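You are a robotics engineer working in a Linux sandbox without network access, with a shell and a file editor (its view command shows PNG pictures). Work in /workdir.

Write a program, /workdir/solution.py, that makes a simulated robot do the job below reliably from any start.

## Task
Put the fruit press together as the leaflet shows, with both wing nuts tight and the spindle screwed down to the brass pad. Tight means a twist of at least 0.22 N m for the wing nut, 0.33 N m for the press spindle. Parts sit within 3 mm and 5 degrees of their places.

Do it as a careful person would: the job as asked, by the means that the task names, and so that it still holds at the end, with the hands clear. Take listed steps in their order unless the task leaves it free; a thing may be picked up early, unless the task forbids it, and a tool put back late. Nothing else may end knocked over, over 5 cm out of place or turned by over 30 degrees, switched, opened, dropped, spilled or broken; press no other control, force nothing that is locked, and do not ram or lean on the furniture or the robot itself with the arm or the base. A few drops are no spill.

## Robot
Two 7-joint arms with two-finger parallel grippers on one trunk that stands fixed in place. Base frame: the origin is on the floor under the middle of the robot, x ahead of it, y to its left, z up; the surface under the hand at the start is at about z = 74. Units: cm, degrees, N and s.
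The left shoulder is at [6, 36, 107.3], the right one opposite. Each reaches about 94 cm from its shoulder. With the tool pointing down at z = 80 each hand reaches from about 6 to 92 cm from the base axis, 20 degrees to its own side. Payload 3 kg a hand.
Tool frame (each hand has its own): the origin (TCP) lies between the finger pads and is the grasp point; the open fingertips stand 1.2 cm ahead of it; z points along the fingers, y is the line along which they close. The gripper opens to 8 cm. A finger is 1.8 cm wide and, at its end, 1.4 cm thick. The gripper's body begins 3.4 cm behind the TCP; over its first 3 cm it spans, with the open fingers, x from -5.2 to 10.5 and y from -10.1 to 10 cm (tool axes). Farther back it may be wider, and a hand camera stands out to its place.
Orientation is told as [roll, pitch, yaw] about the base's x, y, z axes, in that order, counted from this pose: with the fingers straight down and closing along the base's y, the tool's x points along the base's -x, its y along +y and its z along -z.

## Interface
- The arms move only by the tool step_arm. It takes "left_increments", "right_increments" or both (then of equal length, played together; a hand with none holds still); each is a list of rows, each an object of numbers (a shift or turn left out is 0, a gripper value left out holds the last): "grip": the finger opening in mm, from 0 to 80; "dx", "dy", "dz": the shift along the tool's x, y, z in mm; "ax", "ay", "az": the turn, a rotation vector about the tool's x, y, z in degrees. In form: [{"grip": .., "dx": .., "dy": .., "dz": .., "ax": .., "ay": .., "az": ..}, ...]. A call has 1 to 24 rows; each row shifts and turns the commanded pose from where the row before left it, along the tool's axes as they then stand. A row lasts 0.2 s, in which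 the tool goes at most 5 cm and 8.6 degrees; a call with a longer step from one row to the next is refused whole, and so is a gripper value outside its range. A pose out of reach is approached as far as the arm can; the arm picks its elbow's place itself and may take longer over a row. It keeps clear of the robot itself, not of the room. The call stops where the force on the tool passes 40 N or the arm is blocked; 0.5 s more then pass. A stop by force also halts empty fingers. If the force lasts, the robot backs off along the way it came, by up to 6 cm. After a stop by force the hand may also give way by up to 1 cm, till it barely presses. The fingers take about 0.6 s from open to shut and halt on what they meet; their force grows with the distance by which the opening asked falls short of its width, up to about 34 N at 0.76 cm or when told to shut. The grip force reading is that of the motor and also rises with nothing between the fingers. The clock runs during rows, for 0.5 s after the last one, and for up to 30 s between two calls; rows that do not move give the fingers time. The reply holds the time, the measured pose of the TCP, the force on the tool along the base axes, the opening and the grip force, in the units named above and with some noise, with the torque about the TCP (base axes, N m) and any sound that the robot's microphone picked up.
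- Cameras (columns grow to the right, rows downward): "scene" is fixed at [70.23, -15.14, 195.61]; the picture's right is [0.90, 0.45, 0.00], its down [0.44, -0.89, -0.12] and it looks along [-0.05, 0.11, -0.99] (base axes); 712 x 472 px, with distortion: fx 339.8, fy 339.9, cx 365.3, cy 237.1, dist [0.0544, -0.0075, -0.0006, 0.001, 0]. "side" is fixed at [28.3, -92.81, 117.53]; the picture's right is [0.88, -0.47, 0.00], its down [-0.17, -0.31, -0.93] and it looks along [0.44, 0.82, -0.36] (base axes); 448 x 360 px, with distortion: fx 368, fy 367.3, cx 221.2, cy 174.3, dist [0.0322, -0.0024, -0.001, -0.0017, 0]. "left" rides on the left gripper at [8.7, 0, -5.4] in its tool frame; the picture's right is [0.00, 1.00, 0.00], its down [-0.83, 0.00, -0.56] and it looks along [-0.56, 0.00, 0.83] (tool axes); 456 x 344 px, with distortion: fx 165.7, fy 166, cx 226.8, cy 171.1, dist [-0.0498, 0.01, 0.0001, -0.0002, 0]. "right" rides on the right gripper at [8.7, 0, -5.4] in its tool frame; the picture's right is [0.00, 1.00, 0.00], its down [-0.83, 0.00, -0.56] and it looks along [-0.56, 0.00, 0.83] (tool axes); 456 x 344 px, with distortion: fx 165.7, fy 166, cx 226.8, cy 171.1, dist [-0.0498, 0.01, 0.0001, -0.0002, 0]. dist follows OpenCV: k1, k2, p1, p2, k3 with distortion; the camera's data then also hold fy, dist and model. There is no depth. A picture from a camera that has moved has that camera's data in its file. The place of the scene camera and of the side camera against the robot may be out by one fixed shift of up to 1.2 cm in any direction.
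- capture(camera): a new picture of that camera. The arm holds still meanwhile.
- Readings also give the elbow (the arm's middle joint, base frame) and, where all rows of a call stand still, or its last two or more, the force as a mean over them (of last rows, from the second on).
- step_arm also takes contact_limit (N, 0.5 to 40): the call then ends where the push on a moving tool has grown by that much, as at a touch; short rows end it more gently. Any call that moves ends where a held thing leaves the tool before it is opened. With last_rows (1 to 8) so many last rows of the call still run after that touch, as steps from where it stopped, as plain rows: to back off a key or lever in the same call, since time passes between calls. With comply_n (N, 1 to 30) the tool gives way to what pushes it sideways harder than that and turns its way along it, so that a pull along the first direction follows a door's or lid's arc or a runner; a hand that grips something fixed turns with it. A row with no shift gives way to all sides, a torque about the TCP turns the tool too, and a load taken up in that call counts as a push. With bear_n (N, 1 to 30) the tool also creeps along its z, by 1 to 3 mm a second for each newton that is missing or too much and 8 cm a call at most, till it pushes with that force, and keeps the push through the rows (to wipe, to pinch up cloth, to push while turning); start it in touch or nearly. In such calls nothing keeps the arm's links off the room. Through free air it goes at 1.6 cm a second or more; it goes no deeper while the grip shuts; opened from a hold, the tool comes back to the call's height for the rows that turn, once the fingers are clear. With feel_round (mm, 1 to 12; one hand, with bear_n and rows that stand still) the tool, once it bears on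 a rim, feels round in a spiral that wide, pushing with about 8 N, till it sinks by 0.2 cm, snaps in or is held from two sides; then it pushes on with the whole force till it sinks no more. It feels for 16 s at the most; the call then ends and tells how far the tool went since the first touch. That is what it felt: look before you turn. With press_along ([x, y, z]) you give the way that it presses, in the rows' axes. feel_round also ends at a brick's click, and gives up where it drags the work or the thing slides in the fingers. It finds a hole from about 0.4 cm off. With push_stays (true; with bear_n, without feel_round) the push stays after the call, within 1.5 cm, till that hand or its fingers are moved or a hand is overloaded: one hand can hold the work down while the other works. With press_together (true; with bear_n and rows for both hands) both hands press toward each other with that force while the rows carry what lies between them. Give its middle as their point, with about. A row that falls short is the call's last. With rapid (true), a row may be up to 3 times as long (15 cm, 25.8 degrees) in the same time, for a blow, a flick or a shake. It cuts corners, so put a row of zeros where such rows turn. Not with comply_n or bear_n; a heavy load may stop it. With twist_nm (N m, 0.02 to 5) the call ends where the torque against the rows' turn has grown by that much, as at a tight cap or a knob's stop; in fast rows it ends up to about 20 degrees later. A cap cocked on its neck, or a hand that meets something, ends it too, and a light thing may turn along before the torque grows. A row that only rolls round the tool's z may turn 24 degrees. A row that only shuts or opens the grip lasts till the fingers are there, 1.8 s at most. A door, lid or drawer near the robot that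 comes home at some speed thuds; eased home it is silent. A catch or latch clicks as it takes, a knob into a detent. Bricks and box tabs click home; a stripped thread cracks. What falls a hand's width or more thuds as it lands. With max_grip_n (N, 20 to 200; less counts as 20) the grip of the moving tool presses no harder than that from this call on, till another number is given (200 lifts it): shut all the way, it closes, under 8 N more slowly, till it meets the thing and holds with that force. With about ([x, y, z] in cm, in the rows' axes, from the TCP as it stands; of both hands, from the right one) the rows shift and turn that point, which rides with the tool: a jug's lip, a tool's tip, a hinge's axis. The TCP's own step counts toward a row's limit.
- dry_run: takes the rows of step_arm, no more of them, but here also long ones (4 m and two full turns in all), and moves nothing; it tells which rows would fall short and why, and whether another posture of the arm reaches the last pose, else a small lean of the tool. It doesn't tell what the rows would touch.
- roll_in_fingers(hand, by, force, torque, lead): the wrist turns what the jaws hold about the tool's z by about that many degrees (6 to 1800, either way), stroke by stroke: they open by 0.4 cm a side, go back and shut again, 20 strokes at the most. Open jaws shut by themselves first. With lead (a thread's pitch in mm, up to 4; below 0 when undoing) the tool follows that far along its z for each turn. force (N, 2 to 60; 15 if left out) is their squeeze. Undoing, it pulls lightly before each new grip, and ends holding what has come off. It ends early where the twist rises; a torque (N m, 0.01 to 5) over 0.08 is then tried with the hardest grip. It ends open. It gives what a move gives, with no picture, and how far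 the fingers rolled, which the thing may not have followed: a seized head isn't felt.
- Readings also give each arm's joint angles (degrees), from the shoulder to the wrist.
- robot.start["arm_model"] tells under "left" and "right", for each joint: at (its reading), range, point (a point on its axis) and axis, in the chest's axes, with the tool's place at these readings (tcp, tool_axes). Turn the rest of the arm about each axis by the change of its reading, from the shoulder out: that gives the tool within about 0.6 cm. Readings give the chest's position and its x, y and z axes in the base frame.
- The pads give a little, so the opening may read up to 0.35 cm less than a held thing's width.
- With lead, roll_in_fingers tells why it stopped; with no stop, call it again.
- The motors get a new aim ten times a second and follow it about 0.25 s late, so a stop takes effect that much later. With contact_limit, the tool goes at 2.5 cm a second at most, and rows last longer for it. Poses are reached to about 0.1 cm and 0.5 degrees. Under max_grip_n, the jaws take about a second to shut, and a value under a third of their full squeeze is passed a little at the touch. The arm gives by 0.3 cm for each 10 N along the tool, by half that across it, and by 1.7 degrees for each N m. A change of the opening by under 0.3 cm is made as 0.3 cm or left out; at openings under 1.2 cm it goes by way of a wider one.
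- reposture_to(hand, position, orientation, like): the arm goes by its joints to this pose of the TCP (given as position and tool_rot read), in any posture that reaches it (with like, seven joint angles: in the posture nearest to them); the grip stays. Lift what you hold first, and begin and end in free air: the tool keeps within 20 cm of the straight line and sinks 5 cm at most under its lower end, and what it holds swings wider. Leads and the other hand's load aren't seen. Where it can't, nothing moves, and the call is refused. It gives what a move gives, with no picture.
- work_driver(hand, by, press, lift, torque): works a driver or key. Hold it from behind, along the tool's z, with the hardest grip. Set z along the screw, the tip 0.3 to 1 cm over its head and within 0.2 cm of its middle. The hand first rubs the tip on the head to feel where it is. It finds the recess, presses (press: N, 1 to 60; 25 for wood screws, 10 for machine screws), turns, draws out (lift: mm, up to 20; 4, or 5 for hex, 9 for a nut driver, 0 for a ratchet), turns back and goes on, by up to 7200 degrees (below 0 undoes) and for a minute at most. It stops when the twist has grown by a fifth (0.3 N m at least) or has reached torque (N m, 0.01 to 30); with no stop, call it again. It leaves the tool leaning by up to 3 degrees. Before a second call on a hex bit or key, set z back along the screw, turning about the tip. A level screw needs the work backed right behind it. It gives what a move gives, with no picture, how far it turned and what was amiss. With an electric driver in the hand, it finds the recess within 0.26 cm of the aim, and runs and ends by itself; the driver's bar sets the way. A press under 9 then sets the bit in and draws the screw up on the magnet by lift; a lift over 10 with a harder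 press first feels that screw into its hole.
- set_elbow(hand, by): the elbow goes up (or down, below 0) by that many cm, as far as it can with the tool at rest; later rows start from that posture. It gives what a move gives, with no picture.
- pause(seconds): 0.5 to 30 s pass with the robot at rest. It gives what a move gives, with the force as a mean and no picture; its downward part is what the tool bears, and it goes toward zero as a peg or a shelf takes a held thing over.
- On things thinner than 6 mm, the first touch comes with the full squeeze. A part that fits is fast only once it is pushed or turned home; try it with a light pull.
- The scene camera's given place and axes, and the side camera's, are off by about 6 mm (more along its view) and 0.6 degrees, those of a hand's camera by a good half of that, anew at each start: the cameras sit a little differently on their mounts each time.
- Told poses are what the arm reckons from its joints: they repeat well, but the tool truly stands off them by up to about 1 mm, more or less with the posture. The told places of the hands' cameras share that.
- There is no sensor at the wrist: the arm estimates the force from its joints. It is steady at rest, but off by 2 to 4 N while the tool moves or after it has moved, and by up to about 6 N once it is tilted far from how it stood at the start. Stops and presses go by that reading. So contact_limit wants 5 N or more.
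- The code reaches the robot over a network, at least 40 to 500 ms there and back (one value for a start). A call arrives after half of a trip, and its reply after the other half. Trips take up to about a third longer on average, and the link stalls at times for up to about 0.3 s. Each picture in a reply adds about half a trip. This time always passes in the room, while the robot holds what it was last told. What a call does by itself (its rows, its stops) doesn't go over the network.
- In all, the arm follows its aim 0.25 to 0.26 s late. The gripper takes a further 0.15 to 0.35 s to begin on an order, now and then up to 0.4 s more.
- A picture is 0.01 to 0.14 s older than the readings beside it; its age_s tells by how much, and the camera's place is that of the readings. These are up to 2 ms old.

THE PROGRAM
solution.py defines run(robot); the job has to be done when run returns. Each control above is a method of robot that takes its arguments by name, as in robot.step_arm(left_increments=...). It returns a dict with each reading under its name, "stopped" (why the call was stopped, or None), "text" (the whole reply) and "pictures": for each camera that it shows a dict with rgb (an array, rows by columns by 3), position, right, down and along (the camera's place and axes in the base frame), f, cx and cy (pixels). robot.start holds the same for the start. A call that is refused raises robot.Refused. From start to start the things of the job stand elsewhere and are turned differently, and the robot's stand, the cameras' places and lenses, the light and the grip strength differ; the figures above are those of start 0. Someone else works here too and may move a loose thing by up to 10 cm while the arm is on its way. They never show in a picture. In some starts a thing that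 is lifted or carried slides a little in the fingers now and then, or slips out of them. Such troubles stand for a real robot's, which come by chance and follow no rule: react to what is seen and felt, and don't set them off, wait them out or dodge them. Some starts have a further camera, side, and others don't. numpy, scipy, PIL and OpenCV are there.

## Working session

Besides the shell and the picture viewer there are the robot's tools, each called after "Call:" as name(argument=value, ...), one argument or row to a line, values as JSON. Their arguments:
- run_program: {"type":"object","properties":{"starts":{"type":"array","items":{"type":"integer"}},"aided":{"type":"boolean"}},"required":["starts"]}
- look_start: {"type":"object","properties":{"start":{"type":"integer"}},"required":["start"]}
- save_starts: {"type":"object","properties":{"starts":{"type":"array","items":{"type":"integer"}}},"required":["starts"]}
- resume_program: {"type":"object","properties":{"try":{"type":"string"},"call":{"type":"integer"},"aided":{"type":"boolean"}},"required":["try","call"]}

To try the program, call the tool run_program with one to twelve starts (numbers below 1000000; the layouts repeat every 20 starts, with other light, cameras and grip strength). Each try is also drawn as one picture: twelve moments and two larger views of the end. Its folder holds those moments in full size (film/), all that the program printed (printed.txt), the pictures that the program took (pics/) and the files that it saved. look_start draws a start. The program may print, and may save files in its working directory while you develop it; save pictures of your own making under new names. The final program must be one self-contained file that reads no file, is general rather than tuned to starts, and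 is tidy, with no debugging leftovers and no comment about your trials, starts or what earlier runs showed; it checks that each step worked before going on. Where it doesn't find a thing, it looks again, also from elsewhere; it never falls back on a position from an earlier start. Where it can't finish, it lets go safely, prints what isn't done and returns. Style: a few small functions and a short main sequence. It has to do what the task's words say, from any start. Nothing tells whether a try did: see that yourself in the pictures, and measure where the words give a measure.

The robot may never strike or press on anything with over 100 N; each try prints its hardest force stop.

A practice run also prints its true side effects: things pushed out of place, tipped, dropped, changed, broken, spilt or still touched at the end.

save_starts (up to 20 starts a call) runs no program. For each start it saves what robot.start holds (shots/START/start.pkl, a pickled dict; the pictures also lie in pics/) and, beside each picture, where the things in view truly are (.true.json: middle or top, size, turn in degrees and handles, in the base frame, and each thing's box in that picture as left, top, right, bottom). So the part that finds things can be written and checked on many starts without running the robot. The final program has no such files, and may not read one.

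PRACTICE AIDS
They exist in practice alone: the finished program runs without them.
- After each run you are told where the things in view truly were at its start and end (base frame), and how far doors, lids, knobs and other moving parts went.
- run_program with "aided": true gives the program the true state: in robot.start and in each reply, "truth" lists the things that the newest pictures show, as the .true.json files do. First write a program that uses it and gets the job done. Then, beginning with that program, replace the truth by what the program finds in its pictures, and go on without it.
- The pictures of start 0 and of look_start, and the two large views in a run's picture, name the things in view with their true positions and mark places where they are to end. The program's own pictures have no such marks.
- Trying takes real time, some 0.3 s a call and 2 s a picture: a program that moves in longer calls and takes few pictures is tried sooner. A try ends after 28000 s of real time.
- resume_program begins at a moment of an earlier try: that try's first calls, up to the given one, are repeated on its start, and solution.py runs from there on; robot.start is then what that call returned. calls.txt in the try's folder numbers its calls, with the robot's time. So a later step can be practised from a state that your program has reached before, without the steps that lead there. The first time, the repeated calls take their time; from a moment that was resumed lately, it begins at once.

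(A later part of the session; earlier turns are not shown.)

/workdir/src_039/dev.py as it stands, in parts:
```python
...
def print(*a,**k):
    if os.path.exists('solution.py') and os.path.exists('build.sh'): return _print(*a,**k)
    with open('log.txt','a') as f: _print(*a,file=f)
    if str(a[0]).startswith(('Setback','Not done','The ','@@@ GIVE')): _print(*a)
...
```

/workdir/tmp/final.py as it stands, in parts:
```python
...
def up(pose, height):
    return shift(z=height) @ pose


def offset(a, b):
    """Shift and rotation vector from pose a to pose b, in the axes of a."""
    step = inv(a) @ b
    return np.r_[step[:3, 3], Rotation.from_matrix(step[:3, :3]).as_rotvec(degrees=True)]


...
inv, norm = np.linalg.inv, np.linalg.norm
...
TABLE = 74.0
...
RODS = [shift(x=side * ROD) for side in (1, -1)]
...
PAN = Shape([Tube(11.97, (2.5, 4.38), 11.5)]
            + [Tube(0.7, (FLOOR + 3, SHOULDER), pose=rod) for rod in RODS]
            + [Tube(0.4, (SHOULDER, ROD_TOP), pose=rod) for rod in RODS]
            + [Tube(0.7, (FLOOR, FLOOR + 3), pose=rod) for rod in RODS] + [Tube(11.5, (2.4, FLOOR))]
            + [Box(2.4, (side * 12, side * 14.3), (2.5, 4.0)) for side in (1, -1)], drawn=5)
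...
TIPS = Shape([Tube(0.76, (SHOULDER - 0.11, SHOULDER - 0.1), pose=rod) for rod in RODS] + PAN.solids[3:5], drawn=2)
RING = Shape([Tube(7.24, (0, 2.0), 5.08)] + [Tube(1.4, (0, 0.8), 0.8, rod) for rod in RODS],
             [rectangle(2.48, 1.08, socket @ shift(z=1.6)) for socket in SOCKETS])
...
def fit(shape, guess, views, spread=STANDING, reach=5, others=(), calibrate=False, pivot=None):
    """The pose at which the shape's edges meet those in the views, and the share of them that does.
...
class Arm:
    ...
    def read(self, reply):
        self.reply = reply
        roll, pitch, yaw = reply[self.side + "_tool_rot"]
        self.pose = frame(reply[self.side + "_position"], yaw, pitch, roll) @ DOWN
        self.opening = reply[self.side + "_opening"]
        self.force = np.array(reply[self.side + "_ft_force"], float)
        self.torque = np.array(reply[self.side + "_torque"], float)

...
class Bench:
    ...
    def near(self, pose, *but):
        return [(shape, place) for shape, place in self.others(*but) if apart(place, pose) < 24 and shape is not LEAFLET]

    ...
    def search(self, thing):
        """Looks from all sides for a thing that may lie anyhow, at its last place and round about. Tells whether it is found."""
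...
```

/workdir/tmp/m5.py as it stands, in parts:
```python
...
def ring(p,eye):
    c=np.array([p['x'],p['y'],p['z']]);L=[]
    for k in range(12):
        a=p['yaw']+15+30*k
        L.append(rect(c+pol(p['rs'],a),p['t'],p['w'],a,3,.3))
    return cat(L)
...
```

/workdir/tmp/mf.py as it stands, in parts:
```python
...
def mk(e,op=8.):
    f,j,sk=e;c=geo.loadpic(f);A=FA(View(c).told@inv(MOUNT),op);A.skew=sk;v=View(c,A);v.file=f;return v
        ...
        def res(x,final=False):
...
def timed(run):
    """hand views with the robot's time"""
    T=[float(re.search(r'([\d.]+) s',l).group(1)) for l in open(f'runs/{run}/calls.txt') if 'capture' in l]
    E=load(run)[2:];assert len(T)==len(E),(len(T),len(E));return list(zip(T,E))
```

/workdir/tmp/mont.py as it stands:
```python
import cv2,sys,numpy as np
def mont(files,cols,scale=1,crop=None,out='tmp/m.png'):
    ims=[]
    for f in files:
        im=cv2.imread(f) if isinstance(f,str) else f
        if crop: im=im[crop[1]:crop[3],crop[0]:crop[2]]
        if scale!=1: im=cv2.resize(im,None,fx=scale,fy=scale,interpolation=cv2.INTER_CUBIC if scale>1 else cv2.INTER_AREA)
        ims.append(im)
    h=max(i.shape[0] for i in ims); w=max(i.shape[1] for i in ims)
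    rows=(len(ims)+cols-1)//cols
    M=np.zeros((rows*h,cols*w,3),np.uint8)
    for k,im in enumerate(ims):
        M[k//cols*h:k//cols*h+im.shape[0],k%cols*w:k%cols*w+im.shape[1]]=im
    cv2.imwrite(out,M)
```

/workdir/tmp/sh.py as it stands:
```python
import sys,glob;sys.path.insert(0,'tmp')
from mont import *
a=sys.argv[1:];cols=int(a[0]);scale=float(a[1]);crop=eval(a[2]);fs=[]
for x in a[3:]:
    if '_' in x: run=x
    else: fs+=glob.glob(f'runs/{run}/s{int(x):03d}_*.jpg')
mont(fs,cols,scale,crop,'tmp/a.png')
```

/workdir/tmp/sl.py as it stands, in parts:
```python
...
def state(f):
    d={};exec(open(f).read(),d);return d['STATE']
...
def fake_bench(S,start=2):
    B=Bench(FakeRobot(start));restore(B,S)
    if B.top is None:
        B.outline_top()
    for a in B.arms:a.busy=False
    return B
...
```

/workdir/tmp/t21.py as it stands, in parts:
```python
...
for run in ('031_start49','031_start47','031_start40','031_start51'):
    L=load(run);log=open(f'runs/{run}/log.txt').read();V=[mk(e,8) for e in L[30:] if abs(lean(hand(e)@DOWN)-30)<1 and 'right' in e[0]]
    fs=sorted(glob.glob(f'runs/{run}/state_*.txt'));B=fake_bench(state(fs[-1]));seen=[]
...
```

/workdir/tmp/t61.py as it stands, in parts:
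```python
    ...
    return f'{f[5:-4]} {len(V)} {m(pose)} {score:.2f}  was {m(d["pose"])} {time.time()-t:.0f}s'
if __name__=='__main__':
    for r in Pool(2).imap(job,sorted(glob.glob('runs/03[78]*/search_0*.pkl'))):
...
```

```bash
cd /workdir && sed -n 260,440p src/d_bench.py
```

```text
        self.outline_top()

    def whole(self, thing, *but):
        """The shape of a thing with all that it carries."""
        parts = [thing] + [rider for rider in self.riders(thing) if rider not in but]
        return joined([(part.shape, inv(thing.pose) @ part.pose) for part in parts]) if len(parts) > 1 else thing.shape

    def calibrate(self, arm, thing):
        """Finds how the camera sits on its mount, from views all round a thing."""
        self.find(thing)
        at = carry(thing.pose, (0, 0, 2))
        views = self.views(arm, at, (19, 0, 30), (15, 70, 0), (14, 0, -15), (15, -100, 0))
        guess = up(thing.pose, TABLE - thing.pose[2, 3])
        pose, support = fit(thing.shape, guess, views, reach=8, others=self.near(guess, thing), calibrate=True)
        print("calibrate", six(pose), support, offset(np.eye(4), arm.skew))  # dev
        if support < 0.65:
            for v in views: snapshot(v, [(thing.shape, pose)], "cal")  # dev
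            arm.skew = np.eye(4)
            raise Setback(f"the views of the {thing.name} do not agree")
        thing.put(pose)
        arm.calibrated = True

    def measure(self, thing, views, reach, load=None, guesses=()):
        """The place of a thing, with all that it carries, by views that have to show enough of its edges."""
        def result(guess, spread):
            return fit(shape, up(guess, thing.height - guess[2, 3]), views, spread, reach, others,
                       pivot=level(guess @ inv(thing.rest) if rolls else guess))

        shape, others = self.whole(thing), self.near(thing.pose, thing, *self.riders(thing)) + ([load] if load else [])
        seated, rolls = thing.askew and thing.seats, thing.rest is LYING and not thing.askew
        height = 0.04 if views[0].arm.calibrated else 0.6
        turn = bool(thing.period) * (1.5 if thing is self.ring and thing.base else 10)
        spread = (0.2, 0.2, 0.04, 0, 0, 2) if seated else (1.5, 1.5, height, 4 * rolls, 0, turn)
        pose, support = best(result(guess, spread) for guess in (thing.pose, *guesses))
        if seated:
            leans = (0,) if support > 0.6 else (0, 4, -4)
            leaning = best(result(thing.pose @ frame(roll=roll), (0.3, 0.3, 0.04, 3, 3, 6)) for roll in leans)
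            if outdoes(shape, leaning[0], pose, views[0], others):
                pose, support = leaning
        print("  sight", thing.name, offset(thing.pose, pose), round(support, 2))  # dev
        if support < (0.3 if load or thing.askew or self.riders(thing) else 0.45):
            snapshot(views[0], [(shape, pose)], "lost")  # dev
            raise Setback(f"the {thing.name} is not where it was")
        return unrolled(pose) if rolls else pose

    def sight(self, thing, views, reach=5, load=None, guesses=()):
        """Corrects the place of a thing. Tells how far off it was."""
        before, pose = thing.pose, self.measure(thing, views, reach, load, guesses)
        thing.put(pose, thing.base)
        return apart(pose, before)

    def inspect(self, arm, thing):
        """Has a close look at the place of a thing. Tells whether it is there."""
        before = thing.pose
        at = carry(before @ inv(thing.rest), (0, 0, 1.5))
        views = [self.view(arm, at, 13 if thing in self.nuts else 24 if thing in (self.pan, self.rack) else 18, 0, 30)]
        if thing in (self.pan, self.spindle):
            height, distance = (7, 24) if thing is self.pan else (2, 20)
            views.append(self.view(arm, at + (0, 0, height), distance, 30, -10))
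        if not self.spot(thing, Plan(views, at, 20)) or apart(thing.pose, before) > 4:
            return False
        if thing is self.pan:
            self.turn_pan(views)
        try:
            self.sight(thing, views, 6, guesses=[before, *thing.guesses(thing.pose)])
        except Setback:
            return False
        return True

    def find(self, thing):
        """Looks for a thing where it was last seen, then round about, and then all over the table."""
        while thing.base:
            thing = thing.base
        plan, decoys, last = None, [], thing.local
        for arms in ((), (), [self.nearer(thing)], (), self.arms, (), (), self.arms[::-1], ()):
            if thing.sure or not thing.marks:
                break
            if arms:
                plan = Plan([view for arm in arms for view in self.overview(arm)], (64, 0), (44, 70))
            if arms or plan and thing.local is None:
                self.spot(thing, plan, decoys)
            if thing.local is not None:
                before = thing.pose
                thing.sure = self.inspect(self.nearer(thing), thing)
                if not thing.sure and thing.shape in (NUT, SPINDLE) and apart(thing.pose, before) < 4:
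                    decoys.append(carry(before @ inv(thing.rest_like(before)), rounds(0.5, 1.5)[:, :3]))
                    thing.local = None
        if not thing.sure:
            if thing.name in PINCHES and last is not None:
                thing.lay(last, askew=True)
            raise Setback(f"the {thing.name} is not to be seen in its place")

    def tumbled(self, views, found, others):
        """The best pose in which a nut can rest near those found, and its score. It gets a lead, having less freedom."""
        def rests(spot):
            places = turns(shift(*spot[:2], TABLE + FLOOR * (norm(spot[:2] - self.pan.pose[:2, 3]) < 11.5)), 30)
            for place, rest in itertools.product(places, TUMBLED):
                pose, support = fit(NUT, place @ rest, views, (1, 1, 0.1, 2, 2, 15), 5, others, pivot=place)
                clear = gaps([(NUT, pose)], others).min() > -0.3 and all(apart(pose, other) > 1.2 for _, other in others)
                yield pose, clear * (support + 0.15)

        spots = []
        for pose, _ in sorted(found, key=lambda result: -result[1]):
            if all(norm(carry(pose, NUT.middle) - spot) > 2 for spot in spots):
                spots.append(carry(pose, NUT.middle))
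        pose, score = best(result for spot in spots[:3] for result in rests(spot))
        around = [carry(pose, NUT.middle) + polar(0.9, angle) for angle in range(0, 360, 90) if 0.5 < score < 0.85]
        return best([(pose, score)] + [result for spot in around for result in rests(spot)])

    def locate(self, thing, views, middle, guesses):
        """The pose near a point, however it leans, that the views bear out best, and its score."""
        shape, others = thing.shape, self.near(shift(*middle), thing) + [other for other in self.others() if other[0] is LEAFLET]
        like_tones = ("steel", "dark") if thing in self.nuts else (thing.tone,)
        alike = self.others(thing, *(other for other in self.things if other.tone not in like_tones))
        cloud = Cloud(views, shape, thing.tone, others, alike, middle)

        def rated(guess):
            pose, support = fit(shape, guess, views, (0.6, 0.6, 0.6, 8, 8, 8), 4, others, pivot=guess @ shift(*shape.middle))
            gap, height = gaps([(shape, pose)], others).min(), carry(pose, shape.skin)[:, 2].min() - TABLE
            sunk, floating = max(0, -height, -gap * (abs(pose[2, 2]) < 0.9)), min(gap, height)
            print("    cand", six(pose @ shift(*shape.middle)), round(support, 2), round(cloud.scores(pose[None])[0], 2), round(sunk, 2))  # dev
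            score = support + 0.4 * cloud.scores(pose[None])[0] - 0.2 * max(0, sunk - 0.3, 2 * floating - 1)
            return up(pose, min(sunk, 0.3)), score

        if thing.marks:
            plan = Plan(views, middle, 18)
            guesses = [*guesses, *thing.guesses(thing.spotted(plan, self.handicap(thing, plan))[0])[:9]]
        found = list(map(rated, [*guesses, *cloud.candidates(65 if thing in (self.ring, self.hoop) else 180, 6)]))
        pose, score = best(found + ([self.tumbled(views, found, others)] if found and thing in self.nuts else []))
        if score and thing is self.spindle:
            swings = [shift(z=7.55) @ frame(pitch=pitch) @ shift(z=-7.55) for pitch in range(15, 360, 15)]
            pose, score = best([(pose, score)] + [rated(pose @ swing) for swing in swings])
        if score and thing in self.staves:
            flat = unrolled(pose) if abs(pose[2, 2]) < 0.9 else pose
            pose, score = best([(pose, score)] + [rated(up(flat @ frame(yaw=turn), -0.2)) for turn in (0, 45, 90, 135)])
            pose, score = best([(pose, score)] + [rated(pose @ shift(z=along)) for along in (-1.6, -0.8, 0.8, 1.6)])
        return pose, score

    def search(self, thing):
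        """Looks from all sides for a thing that may lie anyhow, at its last place and round about. Tells whether it is found."""
        arm = self.nearer(thing)
        last, seats = np.r_[thing.middle[:2], TABLE + 3], [base.pose @ seat for base, seat, _ in thing.seats]
        around = [last + polar(22, angle) for angle in range(0, 360, 60)]
        for at in [last] + [at for at in around if self.inside(at) > -10]:
            views = self.views(arm, at, (27, 60, 0), (27, -20, 30), (27, -130, 0))
            pose, score = self.locate(thing, views, at, [seat for seat in seats if apart(seat, shift(*at)) < 20])
            keep_search(self, thing, views, at, score, pose)  # dev
            for _ in range(3):
                if score < 0.5 or self.inside(pose[:3, 3]) < -14:
                    break
                thing.lay(pose, askew=True)
                views[3:] = self.views(arm, thing.middle, (16, -150, 10), (16, -45, -10), (16, 40, 20))
                pose, score = self.locate(thing, views, thing.middle, [pose])
                keep_search(self, thing, views, thing.middle, score, pose)  # dev
                if score < 0.65:
                    break
                if norm(carry(pose, thing.shape.middle) - thing.middle) < 5:
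                    thing.settle(pose)
                    thing.sure = not thing.marks
                    return True
        thing.lay(shift(*last[:2], TABLE) @ thing.rest)
        return False

    def free_places(self, thing, rests, least=5):
        """Poses for a thing on the roomiest stretches of the table, in any of those ways of resting."""
        spots, places = np.mgrid[24:104:2, -70:70:2, TABLE + 2.5:TABLE + 3].reshape(3, -1).T, []
        room = np.min([shape.distance(carry(inv(pose), spots)) for shape, pose in self.others(thing)]
                      + [2 + self.inside(spots)], axis=0)
        rests = [shift(*-carry(rest, thing.shape.middle)[:2]) @ rest for rest in rests]
        need = max(least, 0.85 * norm(carry(rests[0], thing.shape.skin)[:, :2], axis=1).max())
        for _ in range(24):
            if room.max() > need:
                spot = spots[room.argmax()]
                room[norm(spots - spot, axis=1) < 6] = 0
                places += [frame((*spot[:2], TABLE), yaw) @ rest for yaw in range(0, 360, 30) for rest in rests]
        return [place for place in places if gaps([(thing.shape, place)], self.near(place, thing)).min() >= 1.5]
```

```bash
cd /workdir && grep -h "^calibrate" runs/039_start*/log.txt runs/035_start6/log.txt; grep -h -B4 -A0 "  rods" runs/03[1-69]_start*/log.txt | grep -A3 "sight pan" | grep -E "rods" | head -0; python3 - <<'E'
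import glob,re
for f in sorted(glob.glob('runs/03*_start*/log.txt')):
    t=open(f).read()
    if '##### seat_ring' not in t: continue
    p=[p for p in t.split('##### ') if p.startswith('seat_ring')][-1]
    print(f.split('/')[1], re.findall(r'rods (\[.*?\] \S+)',p)[-1:], re.findall(r'sight pan (\[.*?\] \S+)',p.split('shut')[-1])[1:2])
E
python3 tmp/sh.py 2 0.8 None 039_start207 7 8 039_start211 3 4
```

```text
calibrate [ 69.53 -26.4   73.95   0.     0.    89.86] 0.9355168884339816 [-0.42 -0.2  -0.58 -0.28  0.37  0.05]
calibrate [ 85.61  43.7   74.09   0.     0.   129.42] 0.9728525121555915 [-0.13  0.44  0.44  0.12  0.43 -0.43]
calibrate [ 69.5  -26.49  73.93   0.     0.    89.67] 0.9214285714285714 [ 0.11  0.1  -0.18  0.15 -0.15  0.11]
calibrate [ 92.18  35.7   74.11   0.     0.   133.78] 0.9278523489932886 [-0.08  0.29 -0.47 -0.07  0.29  0.03]
calibrate [ 52.78 -23.82  73.95   0.     0.    86.37] 0.9309278350515464 [-0.09  0.02  0.86  0.13  0.18 -0.32]
calibrate [ 65.09  42.92  74.06   0.     0.   169.65] 0.9592003263973888 [-0.1   0.09  0.15 -0.17  0.6  -0.21]
calibrate [ 61.64 -36.52  73.97   0.     0.    89.94] 0.9237113402061856 [-0.07 -0.34 -0.37 -0.36  0.55 -0.33]
calibrate [73.06 16.54 74.12  0.    0.    1.05] 0.9256232120964446 [ 0.18 -0.06  0.28 -0.09  0.24 -0.06]
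calibrate [ 51.06 -20.29  73.96   0.     0.    92.35] 0.9278242677824268 [ 0.34  0.37 -1.07 -0.23  0.1  -0.22]
calibrate [60.75 36.43 74.13  0.    0.   30.94] 0.946596004891969 [ 0.21 -0.19 -0.09 -0.16 -0.52  0.84]
calibrate [ 58.67 -31.37  73.95   0.     0.    93.7 ] 0.9458333333333333 [ 0.09  0.03  0.17 -0.05  0.19 -0.17]
calibrate [71.8  19.32 74.07  0.    0.    8.47] 0.9109031733116355 [-0.03 -0.07  0.14 -0.43  0.1  -0.17]
calibrate [ 58.82 -51.34  73.95   0.     0.    94.9 ] 0.9830687830687831 [-0.21  0.01 -0.26 -0.34  0.29 -0.06]
calibrate [ 75.54  23.    74.04   0.     0.   103.48] 0.9343660823481451 [ 0.28  0.2  -0.56  0.13 -0.3   0.11]
calibrate [ 55.02 -29.84  73.94   0.     0.    95.45] 0.9386243386243386 [ 0.2   0.02  1.3   0.1  -0.27  0.1 ]
calibrate [65.11 30.06 74.04  0.    0.   -1.48] 0.9619631901840491 [-0.26 -0.22  0.02 -0.32  0.57 -0.62]
calibrate [ 53.88 -29.65  73.95   0.     0.    66.56] 0.9858233369683751 [-0.01 -0.08 -0.59  0.16  0.51 -0.15]
calibrate [69.68 28.69 74.12  0.    0.   92.92] 0.9358505887129517 [ 0.31  0.19 -0.54 -0.48  0.03 -0.32]
031_start40 ['[-0.05 -0.03 -0.01  0.    0.    0.46] 0.95'] ['[ 0.03  0.04  0.03  0.    0.   -0.39] 0.66']
031_start47 ['[ 0.04 -0.01 -0.08  0.    0.    0.03] 0.86'] ['[ 0.02 -0.04  0.03  0.    0.   -0.22] 0.76']
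031_start49 ['[ 0.06 -0.04 -0.03  0.    0.   -0.35] 0.84'] ['[ 0.02 -0.06  0.05  0.    0.    0.79] 0.84']
031_start51 ['[ 0.11  0.1  -0.01  0.    0.   -0.11] 0.76'] ['[-0.04  0.02  0.05  0.    0.   -0.33] 0.75']
032_start12 ['[-0.   -0.04 -0.02  0.    0.   -0.04] 0.84'] ['[-0.   -0.03  0.05  0.    0.   -0.55] 0.86']
032_start13 ['[-0.07 -0.03 -0.02  0.    0.   -0.07] 0.79'] ['[-0.06 -0.02  0.01  0.    0.    0.91] 0.71']
032_start14 ['[-0.01  0.01 -0.12  0.    0.   -0.12] 0.79'] ['[-0.01  0.03  0.05  0.    0.   -0.6 ] 0.89']
032_start15 ['[-0.13 -0.08 -0.01  0.    0.   -0.01] 0.83'] ['[ 0.01  0.07 -0.    0.    0.   -0.39] 0.9']
033_start14 ['[-0.01  0.04 -0.11  0.    0.   -0.18] 0.83'] ['[-0.02  0.03  0.03  0.    0.   -0.58] 0.88']
033_start15 ['[-0.12 -0.03 -0.    0.    0.   -0.03] 0.98'] ['[-0.01  0.05  0.    0.    0.   -0.51] 0.82']
033_start17 ['[ 0.02  0.03 -0.02  0.    0.    0.44] 1.0'] ['[ 0.02  0.03  0.    0.    0.   -0.91] 0.81']
033_start19 ['[-0.18 -0.15 -0.01  0.    0.    0.03] 0.86'] ['[ 0.07  0.05 -0.02  0.    0.   -1.24] 0.85']
034_start112 ['[-0.14  0.04 -0.02  0.    0.   -0.24] 0.75'] ['[ 0.06 -0.05 -0.01  0.    0.   -0.38] 0.69']
034_start114 ['[-0.02  0.04 -0.16  0.    0.    0.26] 0.75'] ['[-0.04  0.03  0.    0.    0.   -1.08] 0.78']
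034_start115 ['[-0.04  0.03 -0.06  0.    0.    0.05] 0.86'] ['[ 0.04  0.09  0.03  0.    0.   -0.49] 0.92']
034_start117 ['[-0.02 -0.01  0.01  0.    0.   -0.13] 0.83'] ['[-0.01  0.    0.06  0.    0.   -0.81] 0.77']
035_start10 ['[ 0.04  0.06 -0.04  0.    0.   -0.11] 0.81'] ['[-0.01 -0.09  0.02  0.    0.   -0.13] 0.88']
035_start16 ['[ 0.02 -0.02 -0.11  0.    0.    0.18] 0.68'] ['[-0.03  0.05  0.07  0.    0.    0.2 ] 0.76']
035_start3 ['[-0.13 -0.18  0.07  0.    0.    0.33] 0.81'] ['[ 0.01 -0.06  0.06  0.    0.    1.66] 0.75']
035_start6 ['[-0.04 -0.06  0.01  0.    0.   -0.37] 0.62'] ['[-0.07 -0.14  0.01  0.    0.   -0.14] 0.89']
036_start118 ['[-0.05  0.01 -0.09  0.    0.   -0.28] 1.0'] ['[ 0.07  0.01  0.05  0.    0.   -0.13] 0.75']
036_start119 ['[-0.03  0.03  0.03  0.    0.    0.08] 0.83'] ['[-0.06  0.03  0.05  0.    0.   -1.04] 0.86']
036_start121 ['[-0.01 -0.03 -0.07  0.    0.    0.32] 0.9'] ['[-0.01  0.05  0.07  0.    0.    0.03] 0.79']
036_start122 ['[ 0.05  0.22  0.01  0.    0.   -0.1 ] 0.78'] ['[-0.05 -0.07  0.02  0.    0.   -0.68] 0.88']
039_start200 ['[-0.01  0.01 -0.09  0.    0.   -0.35] 0.84'] ['[0.01 0.02 0.08 0.   0.   0.5 ] 0.74']
039_start203 ['[-0.08 -0.01  0.07  0.    0.    0.31] 0.83'] ['[-0.04  0.03  0.    0.    0.    0.39] 0.59']
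039_start204 ['[-0.02  0.06 -0.12  0.    0.   -0.3 ] 0.71'] ['[-0.08 -0.08  0.05  0.    0.   -0.64] 0.87']
039_start205 ['[ 0.01  0.02 -0.04  0.    0.   -0.22] 0.79'] ['[ 0.03  0.05  0.01  0.    0.   -0.52] 0.89']
039_start207 ['[ 0.02 -0.14 -0.18  0.    0.    0.91] 0.7'] ['[ 0.15  0.14  0.07  0.    0.   -0.84] 0.71']
039_start208 ['[-0.1  -0.01 -0.    0.    0.   -0.11] 0.83'] ['[ 0.05  0.04  0.03  0.    0.   -0.2 ] 0.78']
039_start209 ['[-0.04  0.12  0.    0.    0.   -0.55] 0.83'] ['[-0.01 -0.03  0.04  0.    0.    0.45] 0.71']
039_start211 ['[ 0.11  0.04 -0.05  0.    0.    0.58] 0.54'] ['[0.15 0.07 0.04 0.   0.   0.25] 0.77']
```

View /workdir/tmp/a.png

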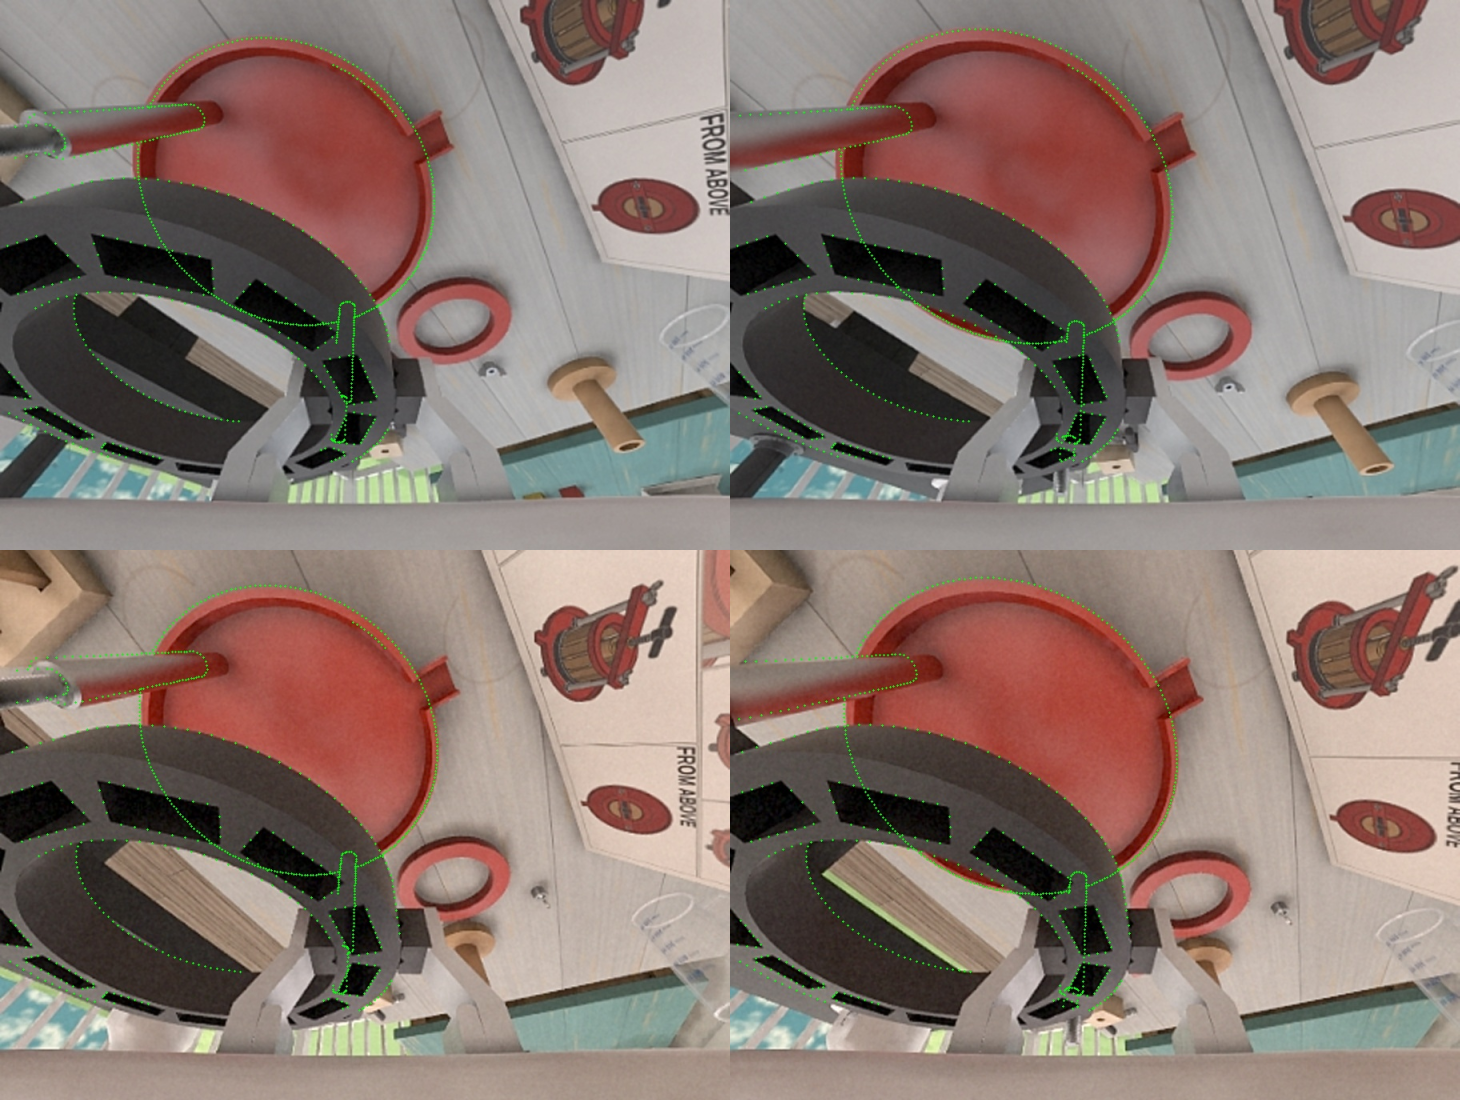

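```bash
cd /workdir && cat tmp/mf.py; cat tmp/sl.py | head -50; ls runs/039_start207/pics | head -50; cat runs/039_start207/pics/$(ls runs/039_start207/pics | grep json | sed -n 12p); head -60 runs/039_start207/calls.txt | cut -c1-150
```

```text
from sl import *
import sl,json,re,warnings;warnings.simplefilter("ignore")
from scipy.optimize import least_squares
print=sl._print
def load(run):
    """all hand views of a run in order, with skew, time and opening"""
    S=state(sorted(glob.glob(f'runs/{run}/state_*.txt'))[-1]);out=[]
    for f in sorted(glob.glob(f'runs/{run}/pics/*_left.png')+glob.glob(f'runs/{run}/pics/*_right.png'),key=lambda f:int(f.split('/')[-1].split('_')[0])):
        j=json.load(open(f[:-3]+'json'));out.append((f,j,np.array(S['arms']['right' in f.split('/')[-1]][0])))
    return out
def mk(e,op=8.):
    f,j,sk=e;c=geo.loadpic(f);A=FA(View(c).told@inv(MOUNT),op);A.skew=sk;v=View(c,A);v.file=f;return v
def hand(e):
    j=e[1];T=np.eye(4);T[:3,:3]=np.array([j[k] for k in('right','down','along')]).T;T[:3,3]=j['position'];return T@inv(MOUNT)
def pfit(make,p0,groups,spread,reaches=(4,3,2,2,1.5),pw=3):
    """groups: [views,pose,others]"""
    p=np.array(p0,float);poses=[g[1] for g in groups];sp=np.array(spread,float);fr=np.flatnonzero(sp)
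    for r in reaches:
        sh=make(p);M=[[v.match(sh,P,r,g[2]) for v in g[0]] for g,P in zip(groups,poses)]
        # sensitivity of edge points to the parameters: signed distance change
        def res(x,final=False):
            q=x[:len(p)];s2=make(q);out=[]
            for k,(g,P) in enumerate(zip(groups,poses)):
                d=np.zeros(6);d[fr]=x[len(p)+k*len(fr):][:len(fr)];Q=P@nudge(d)
                for v,(pts,nrm,found,w) in zip(g[0],M[k]):
                    if not len(pts):continue
                    e=s2.edges(carry(inv(Q),v.camera[:3,3]));i=cKDTree(e[:,:3]).query(pts)[1];a=e[i,:3];t=e[i,3:6];a=a+t*((pts-a)*t).sum(1)[:,None]
                    out.append(((v.pixels(carry(Q,a))-found)*nrm).sum(1)*np.sqrt(w))
                out.append(d[fr]/sp[fr])
            return np.concatenate(out+[(q-p0)*pw])
        x0=np.r_[p,np.zeros(len(fr)*len(groups))];e0=res(x0)
        J=np.stack([(res(x0+.02*np.eye(len(x0))[k])-res(x0-.02*np.eye(len(x0))[k]))/.04 for k in range(len(x0))],1);J=np.clip(J,-60,60)
        x=x0+least_squares(lambda d:e0+J@d,0*x0,loss='cauchy',f_scale=.4).x
        for k in range(len(groups)):
            d=np.zeros(6);d[fr]=x[len(p)+k*len(fr):][:len(fr)];poses[k]=poses[k]@nudge(d)
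        p=x[:len(p)]
    sh=make(p);print(np.round(p,3).tolist(),[round(fit(sh,P,g[0],np.maximum(sp,0)*.01,2,g[2])[1],2) for g,P in zip(groups,poses)])
    return p,poses
def timed(run):
    """hand views with the robot's time"""
    T=[float(re.search(r'([\d.]+) s',l).group(1)) for l in open(f'runs/{run}/calls.txt') if 'capture' in l]
    E=load(run)[2:];assert len(T)==len(E),(len(T),len(E));return list(zip(T,E))
import sys,pickle,glob; sys.path.insert(0,'/workdir/tmp')
exec(''.join(open(f).read() for f in sorted(glob.glob('/workdir/src/[a-g]_*.py')))+open('/workdir/src/dev.py').read())
from mont import mont
__all__=[k for k in globals() if not k.startswith("__")]+["FA","survey_views","runviews","state","FakeRobot","fake_bench","load_search","geo"]
class FA:
    def __init__(s,pose,op): s.pose,s.opening,s.skew,s.side=pose,op,np.eye(4),""
def survey_views(f):
    o,s=pickle.load(open(f,'rb')); return [View(p,FA(pose,op)) for _,pose,op,p in o],View(s)
import geo
def runviews(run,side,op=8.0,skew=None):
    A=FA(np.eye(4),op);out=[]
    if skew is not None: A.skew=np.array(skew)
    for f in sorted(glob.glob(f'runs/{run}/pics/*{side}.png'),key=lambda f:int(f.split('/')[-1].split('_')[0])):
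        c=geo.loadpic(f);v=View(c);A.pose=v.told@inv(MOUNT);w=View(c,A);w.file=f;out.append(w)
    return out
def state(f):
    d={};exec(open(f).read(),d);return d['STATE']
class FakeRobot:
    class Refused(Exception): pass
    def __init__(s,start=2):
        s.start=pickle.load(open(f'/workdir/shots/{start}/start.pkl','rb'))
    def dry_run(s,**k): return {}
def fake_bench(S,start=2):
    B=Bench(FakeRobot(start));restore(B,S)
    if B.top is None:
        B.outline_top()
    for a in B.arms:a.busy=False
    return B
def load_search(f):
    d=pickle.load(open(f,'rb'));B=fake_bench(d['state']);V=[]
    for pic,(pose,op,side) in d['views']:
        A=B.left if side=='left' else B.right;A.pose,A.opening=pose,op;V.append(View(pic,A))
    return B,B.things[d['thing']],V,d
000_left.json
000_left.png
000_right.json
000_right.png
000_scene.json
000_scene.png
000_side.json
000_side.png
006_right.json
006_right.png
009_right.json
009_right.png
013_right.json
013_right.png
016_right.json
016_right.png
022_left.json
022_left.png
026_left.json
026_left.png
029_left.json
029_left.png
033_left.json
033_left.png
038_right.json
038_right.png
042_right.json
042_right.png
047_right.json
047_right.png
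050_right.json
050_right.png
054_right.json
054_right.png
058_right.json
058_right.png
063_right.json
063_right.png
071_left.json
071_left.png
075_left.json
075_left.png
080_left.json
080_left.png
085_left.json
085_left.png
088_left.json
088_left.png
093_left.json
093_left.png
{"position": [45.71, 11.97, 113.0], "right": [-0.0073, 1.0, -0.0012], "down": [0.9681, 0.0073, 0.2505], "along": [0.2505, 0.0007, -0.9682], "f": 165.7, "cx": 226.8, "cy": 171.1, "fy": 166.0, "dist": [-0.0498, 0.01, 0.0001, -0.0002, 0], "model": "radial", "age_s": 0.095}1 0.8 s step_arm
2 3.2 s step_arm
3 6.0 s step_arm
4 6.8 s step_arm
5 6.9 s capture
6 9.1 s step_arm
7 9.9 s step_arm
8 10.1 s capture
9 12.5 s step_arm
10 13.3 s step_arm
11 13.4 s capture
12 15.6 s step_arm
13 16.4 s step_arm
14 16.5 s capture
15 19.7 s step_arm
16 20.9 s set_elbow
17 22.9 s step_arm
18 23.7 s step_arm
19 23.8 s capture
20 25.9 s step_arm
21 26.7 s step_arm
22 26.7 s capture
23 29.2 s step_arm
24 30.0 s step_arm
25 30.1 s capture
26 32.3 s step_arm
27 33.1 s step_arm
28 33.2 s capture
29 48.3 s step_arm
30 50.5 s step_arm
31 51.3 s step_arm
32 51.4 s capture
33 54.3 s step_arm
34 55.1 s step_arm
35 55.2 s capture
36 58.1 s step_arm
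37 61.3 s step_arm
38 62.1 s step_arm
39 62.2 s capture
40 64.2 s step_arm
41 65.0 s step_arm
42 65.1 s capture
43 68.7 s step_arm
44 69.5 s step_arm
45 69.6 s capture
46 73.0 s step_arm
47 73.8 s step_arm
48 73.8 s capture
49 77.7 s step_arm
50 78.8 s set_elbow
51 79.6 s step_arm
52 79.7 s capture
53 80.9 s step_arm
54 81.8 s set_elbow
55 86.0 s step_arm
56 88.8 s step_arm
57 90.0 s step_arm
58 90.8 s step_arm
59 90.9 s capture
60 92.9 s step_arm
```

```bash
cd /workdir && cat > tmp/t70.py <<'E'
from mf import *
import sl,multiprocessing as mp
def data(run):
    t=open(f'runs/{run}/log.txt').read()
    P=[(p.split('\n')[0],float(re.search(r'state at (\S+)',p).group(1)),p) for p in t.split('##### ')[1:]]
    T=timed(run);S=lambda tt:state('runs/%s/state_%05.0f.txt'%(run,tt*10))
    seg=lambda k,side:[e for tt,e in T if P[k][1]<tt<=P[k+1][1] and side in e[0].split('/')[-1]]
    out={}
    cal=[k for k,p in enumerate(P) if p[0]=='calibrate']
    kr=[k for k,p in enumerate(P) if p[0]=='seat_ring' and '  rods' in p[2]][0]
    out['cal']=seg(cal[-1],'left')[-4:];out['S']=S(P[cal[-1]+1][1])
    E=seg(kr,'left')
    out['S2']=S(P[kr+1][1])
    B=fake_bench(out['S2']);pan=B.pan.pose
    i=[i for i,e in enumerate(E) if min(norm(np.array(e[1]['position'])[:2]-(pan@r)[:2,3]) for r in RODS)<3 and abs(e[1]['position'][2]-100.3)<.3][0]
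    out['rods']=E[i:i+2];out['pan']=[e for e in E[max(0,i-2):i]];out['after']=E[i+2:]
    out['over']=seg(0,'left')[:4]
    return out
def one(run):
    try: D=data(run)
    except Exception as ex: return run,repr(ex)
    B=fake_bench(D['S']);pan=fake_bench(D['S2']).pan.pose;res=[]
    for skew in ((.4,.4,.4,.5,.5,.5),(.4,.4,.4,.5,.5,0),(.4,.4,.4,.05,.05,.05),(.4,.4,.4,.03,.03,.015),(.4,.4,.4,0,0,0)):
        fit.__globals__['SKEW']=skew
        V=[mk(e) for e in D['cal']];A=V[0].arm;A.skew=np.eye(4)
        for v in V:v.arm=A
        g=B.ring.pose;g=up(g,TABLE-g[2,3])
        pose,sup=fit(RING,g,V,reach=8,others=B.near(g,B.ring),calibrate=True)
        W=[mk(e) for e in D['pan']+D['rods']]
        for v in W:v.arm=A
        g=up(pan,TABLE-pan[2,3])
        p1,s1=fit(PAN,g,W[:-2],reach=6) if len(W)>2 else (g,0)
        p2,s2=fit(TIPS,g,W[-2:],reach=6)
        res.append(np.r_[offset(np.eye(4),A.skew),sup,offset(p1,p2)[[0,1,2,5]],s1,s2])
    return run,np.array(res)
runs=[r.split('/')[1] for r in sorted(glob.glob('runs/03[1-69]_start*')) if glob.glob(r+'/s000_rod.jpg')]
if __name__=='__main__':
    R=mp.Pool(4).map(one,runs);ok=[]
    for r,x in R:
        if isinstance(x,str): print(r,x)
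        else: ok.append(x);print(r,x[:,10],x[:,12],x[0,3:6])
    ok=np.array(ok);print('rms');print(np.sqrt((ok**2).mean(0)));print('mean');print(ok.mean(0))
E
time python3 tmp/t70.py
```

```text
031_start40 [0.33 0.75 0.51 0.68 0.82] [0.98 0.9  0.92 0.9  0.9 ] [-0.45  0.21 -0.33]
031_start51 [ 0.    0.02 -0.   -0.01 -0.01] [0.78 0.89 0.87 0.89 0.89] [-0.16  0.12  0.2 ]
032_start12 [ 0.    0.   -0.01 -0.02 -0.02] [0.84 0.84 0.84 0.84 0.84] [-0.13  0.1   0.  ]
032_start13 [-0.01  0.16  0.01  0.01 -0.03] [0.79 0.76 0.78 0.76 0.76] [-0.11  0.29  0.35]
032_start14 [0.02 0.13 0.22 0.24 0.25] [0.79 0.83 0.81 0.81 0.81] [-0.12  0.2  -0.11]
032_start15 [-0.    0.01 -0.02 -0.03 -0.03] [0.81 0.81 0.83 0.84 0.84] [0.37 0.57 0.05]
033_start15 [-0.    0.01 -0.02 -0.02 -0.03] [0.89 0.89 0.89 0.87 0.87] [0.29 0.51 0.17]
033_start17 [-0.   -0.14 -0.18 -0.22 -0.24] [0.94 0.95 0.94 0.94 0.94] [-0.48  0.28 -0.33]
033_start19 [0. 0. 0. 0. 0.] [0.86 0.86 0.83 0.83 0.83] [-0.34  0.53  0.03]
034_start114 [ 0.08 -0.14 -0.13 -0.24 -0.27] [0.78 0.86 0.84 0.86 0.78] [0.21 0.35 0.22]
034_start115 [ 0.   -0.02 -0.02 -0.03 -0.03] [0.86 0.83 0.84 0.81 0.81] [-0.02  0.24 -0.23]
034_start117 [0.   0.14 0.06 0.07 0.06] [0.83 0.65 0.78 0.68 0.7 ] [0.01 0.08 0.37]
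035_start10 [ 0.   -0.01 -0.02 -0.03 -0.03] [0.81 0.83 0.81 0.84 0.84] [-0.32  0.06 -0.08]
035_start16 [0.28 0.2  0.16 0.14 0.13] [0.68 0.68 0.68 0.67 0.67] [ 0.06 -0.2   0.07]
035_start3 [ 0.   -0.04 -0.13 -0.15 -0.16] [0.81 0.89 0.9  0.95 0.97] [ 0.15  0.46 -0.07]
035_start6 [-0.   -0.09 -0.08 -0.11 -0.11] [0.62 0.76 0.73 0.76 0.78] [-0.48  0.03 -0.32]
036_start118 [-0.28 -0.19 -0.14 -0.12 -0.09] [1. 1. 1. 1. 1.] [-0.13  0.25 -0.08]
036_start119 [ 0.   -0.01 -0.01 -0.01 -0.01] [0.83 0.86 0.86 0.86 0.86] [ 0.    0.1  -0.08]
036_start121 [0.32 0.11 0.19 0.2  0.21] [0.9  0.86 0.86 0.86 0.86] [-0.13 -0.21  0.19]
036_start122 [-0.    0.   -0.   -0.01 -0.01] [0.78 0.81 0.81 0.78 0.86] [-0.03  0.28 -0.22]
039_start200 [-0.35  0.28 -0.02 -0.07 -0.15] [0.84 0.83 0.84 0.78 0.79] [ 0.12  0.43 -0.43]
039_start203 [-0.    0.01 -0.07 -0.07 -0.09] [0.83 0.83 0.83 0.83 0.83] [-0.07  0.29  0.03]
039_start204 [-0.37 -0.1  -0.11 -0.11 -0.12] [0.71 0.86 0.89 0.89 0.87] [-0.17  0.6  -0.21]
039_start205 [-0.   -0.02 -0.06 -0.08 -0.11] [0.79 0.78 0.73 0.75 0.71] [-0.09  0.24 -0.06]
039_start207 [ 0.85 -0.08  0.07  0.03  0.04] [0.75 0.83 0.83 0.79 0.81] [-0.16 -0.52  0.84]
039_start208 [-0.   -0.02 -0.02 -0.02 -0.02] [0.83 0.84 0.83 0.84 0.84] [-0.43  0.1  -0.17]
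039_start209 [0.   0.08 0.17 0.2  0.23] [0.83 0.8  0.87 0.88 0.88] [ 0.14 -0.3   0.11]
039_start211 [ 0.02 -0.15 -0.2  -0.24 -0.25] [0.56 0.79 0.84 0.87 0.9 ] [-0.32  0.57 -0.62]
rms
[[0.21 0.23 0.41 0.24 0.34 0.28 0.95 0.02 0.03 0.07 0.22 0.46 0.82]
 [0.2  0.23 0.41 0.25 0.31 0.   0.94 0.02 0.02 0.06 0.18 0.46 0.83]
 [0.21 0.24 0.41 0.11 0.13 0.06 0.94 0.02 0.04 0.06 0.14 0.46 0.84]
 [0.21 0.24 0.41 0.05 0.06 0.01 0.94 0.03 0.04 0.06 0.18 0.46 0.84]
 [0.22 0.25 0.41 0.   0.   0.   0.94 0.04 0.05 0.06 0.2  0.45 0.84]]
mean
[[ 0.03 -0.01 -0.08 -0.1   0.2  -0.03  0.95 -0.   -0.   -0.03  0.03  0.26  0.81]
 [ 0.03 -0.01 -0.08 -0.1   0.19  0.    0.94 -0.01 -0.   -0.03  0.03  0.26  0.83]
 [ 0.06  0.01 -0.09 -0.04  0.08  0.01  0.94 -0.01  0.   -0.03  0.01  0.26  0.84]
 [ 0.07  0.02 -0.09 -0.02  0.04  0.    0.94 -0.01  0.   -0.03 -0.    0.26  0.83]
 [ 0.09  0.03 -0.09  0.    0.    0.    0.94 -0.01  0.01 -0.02 -0.    0.26  0.84]]
real	1m2.374s
user	2m0.252s
sys	0m1.668s
```

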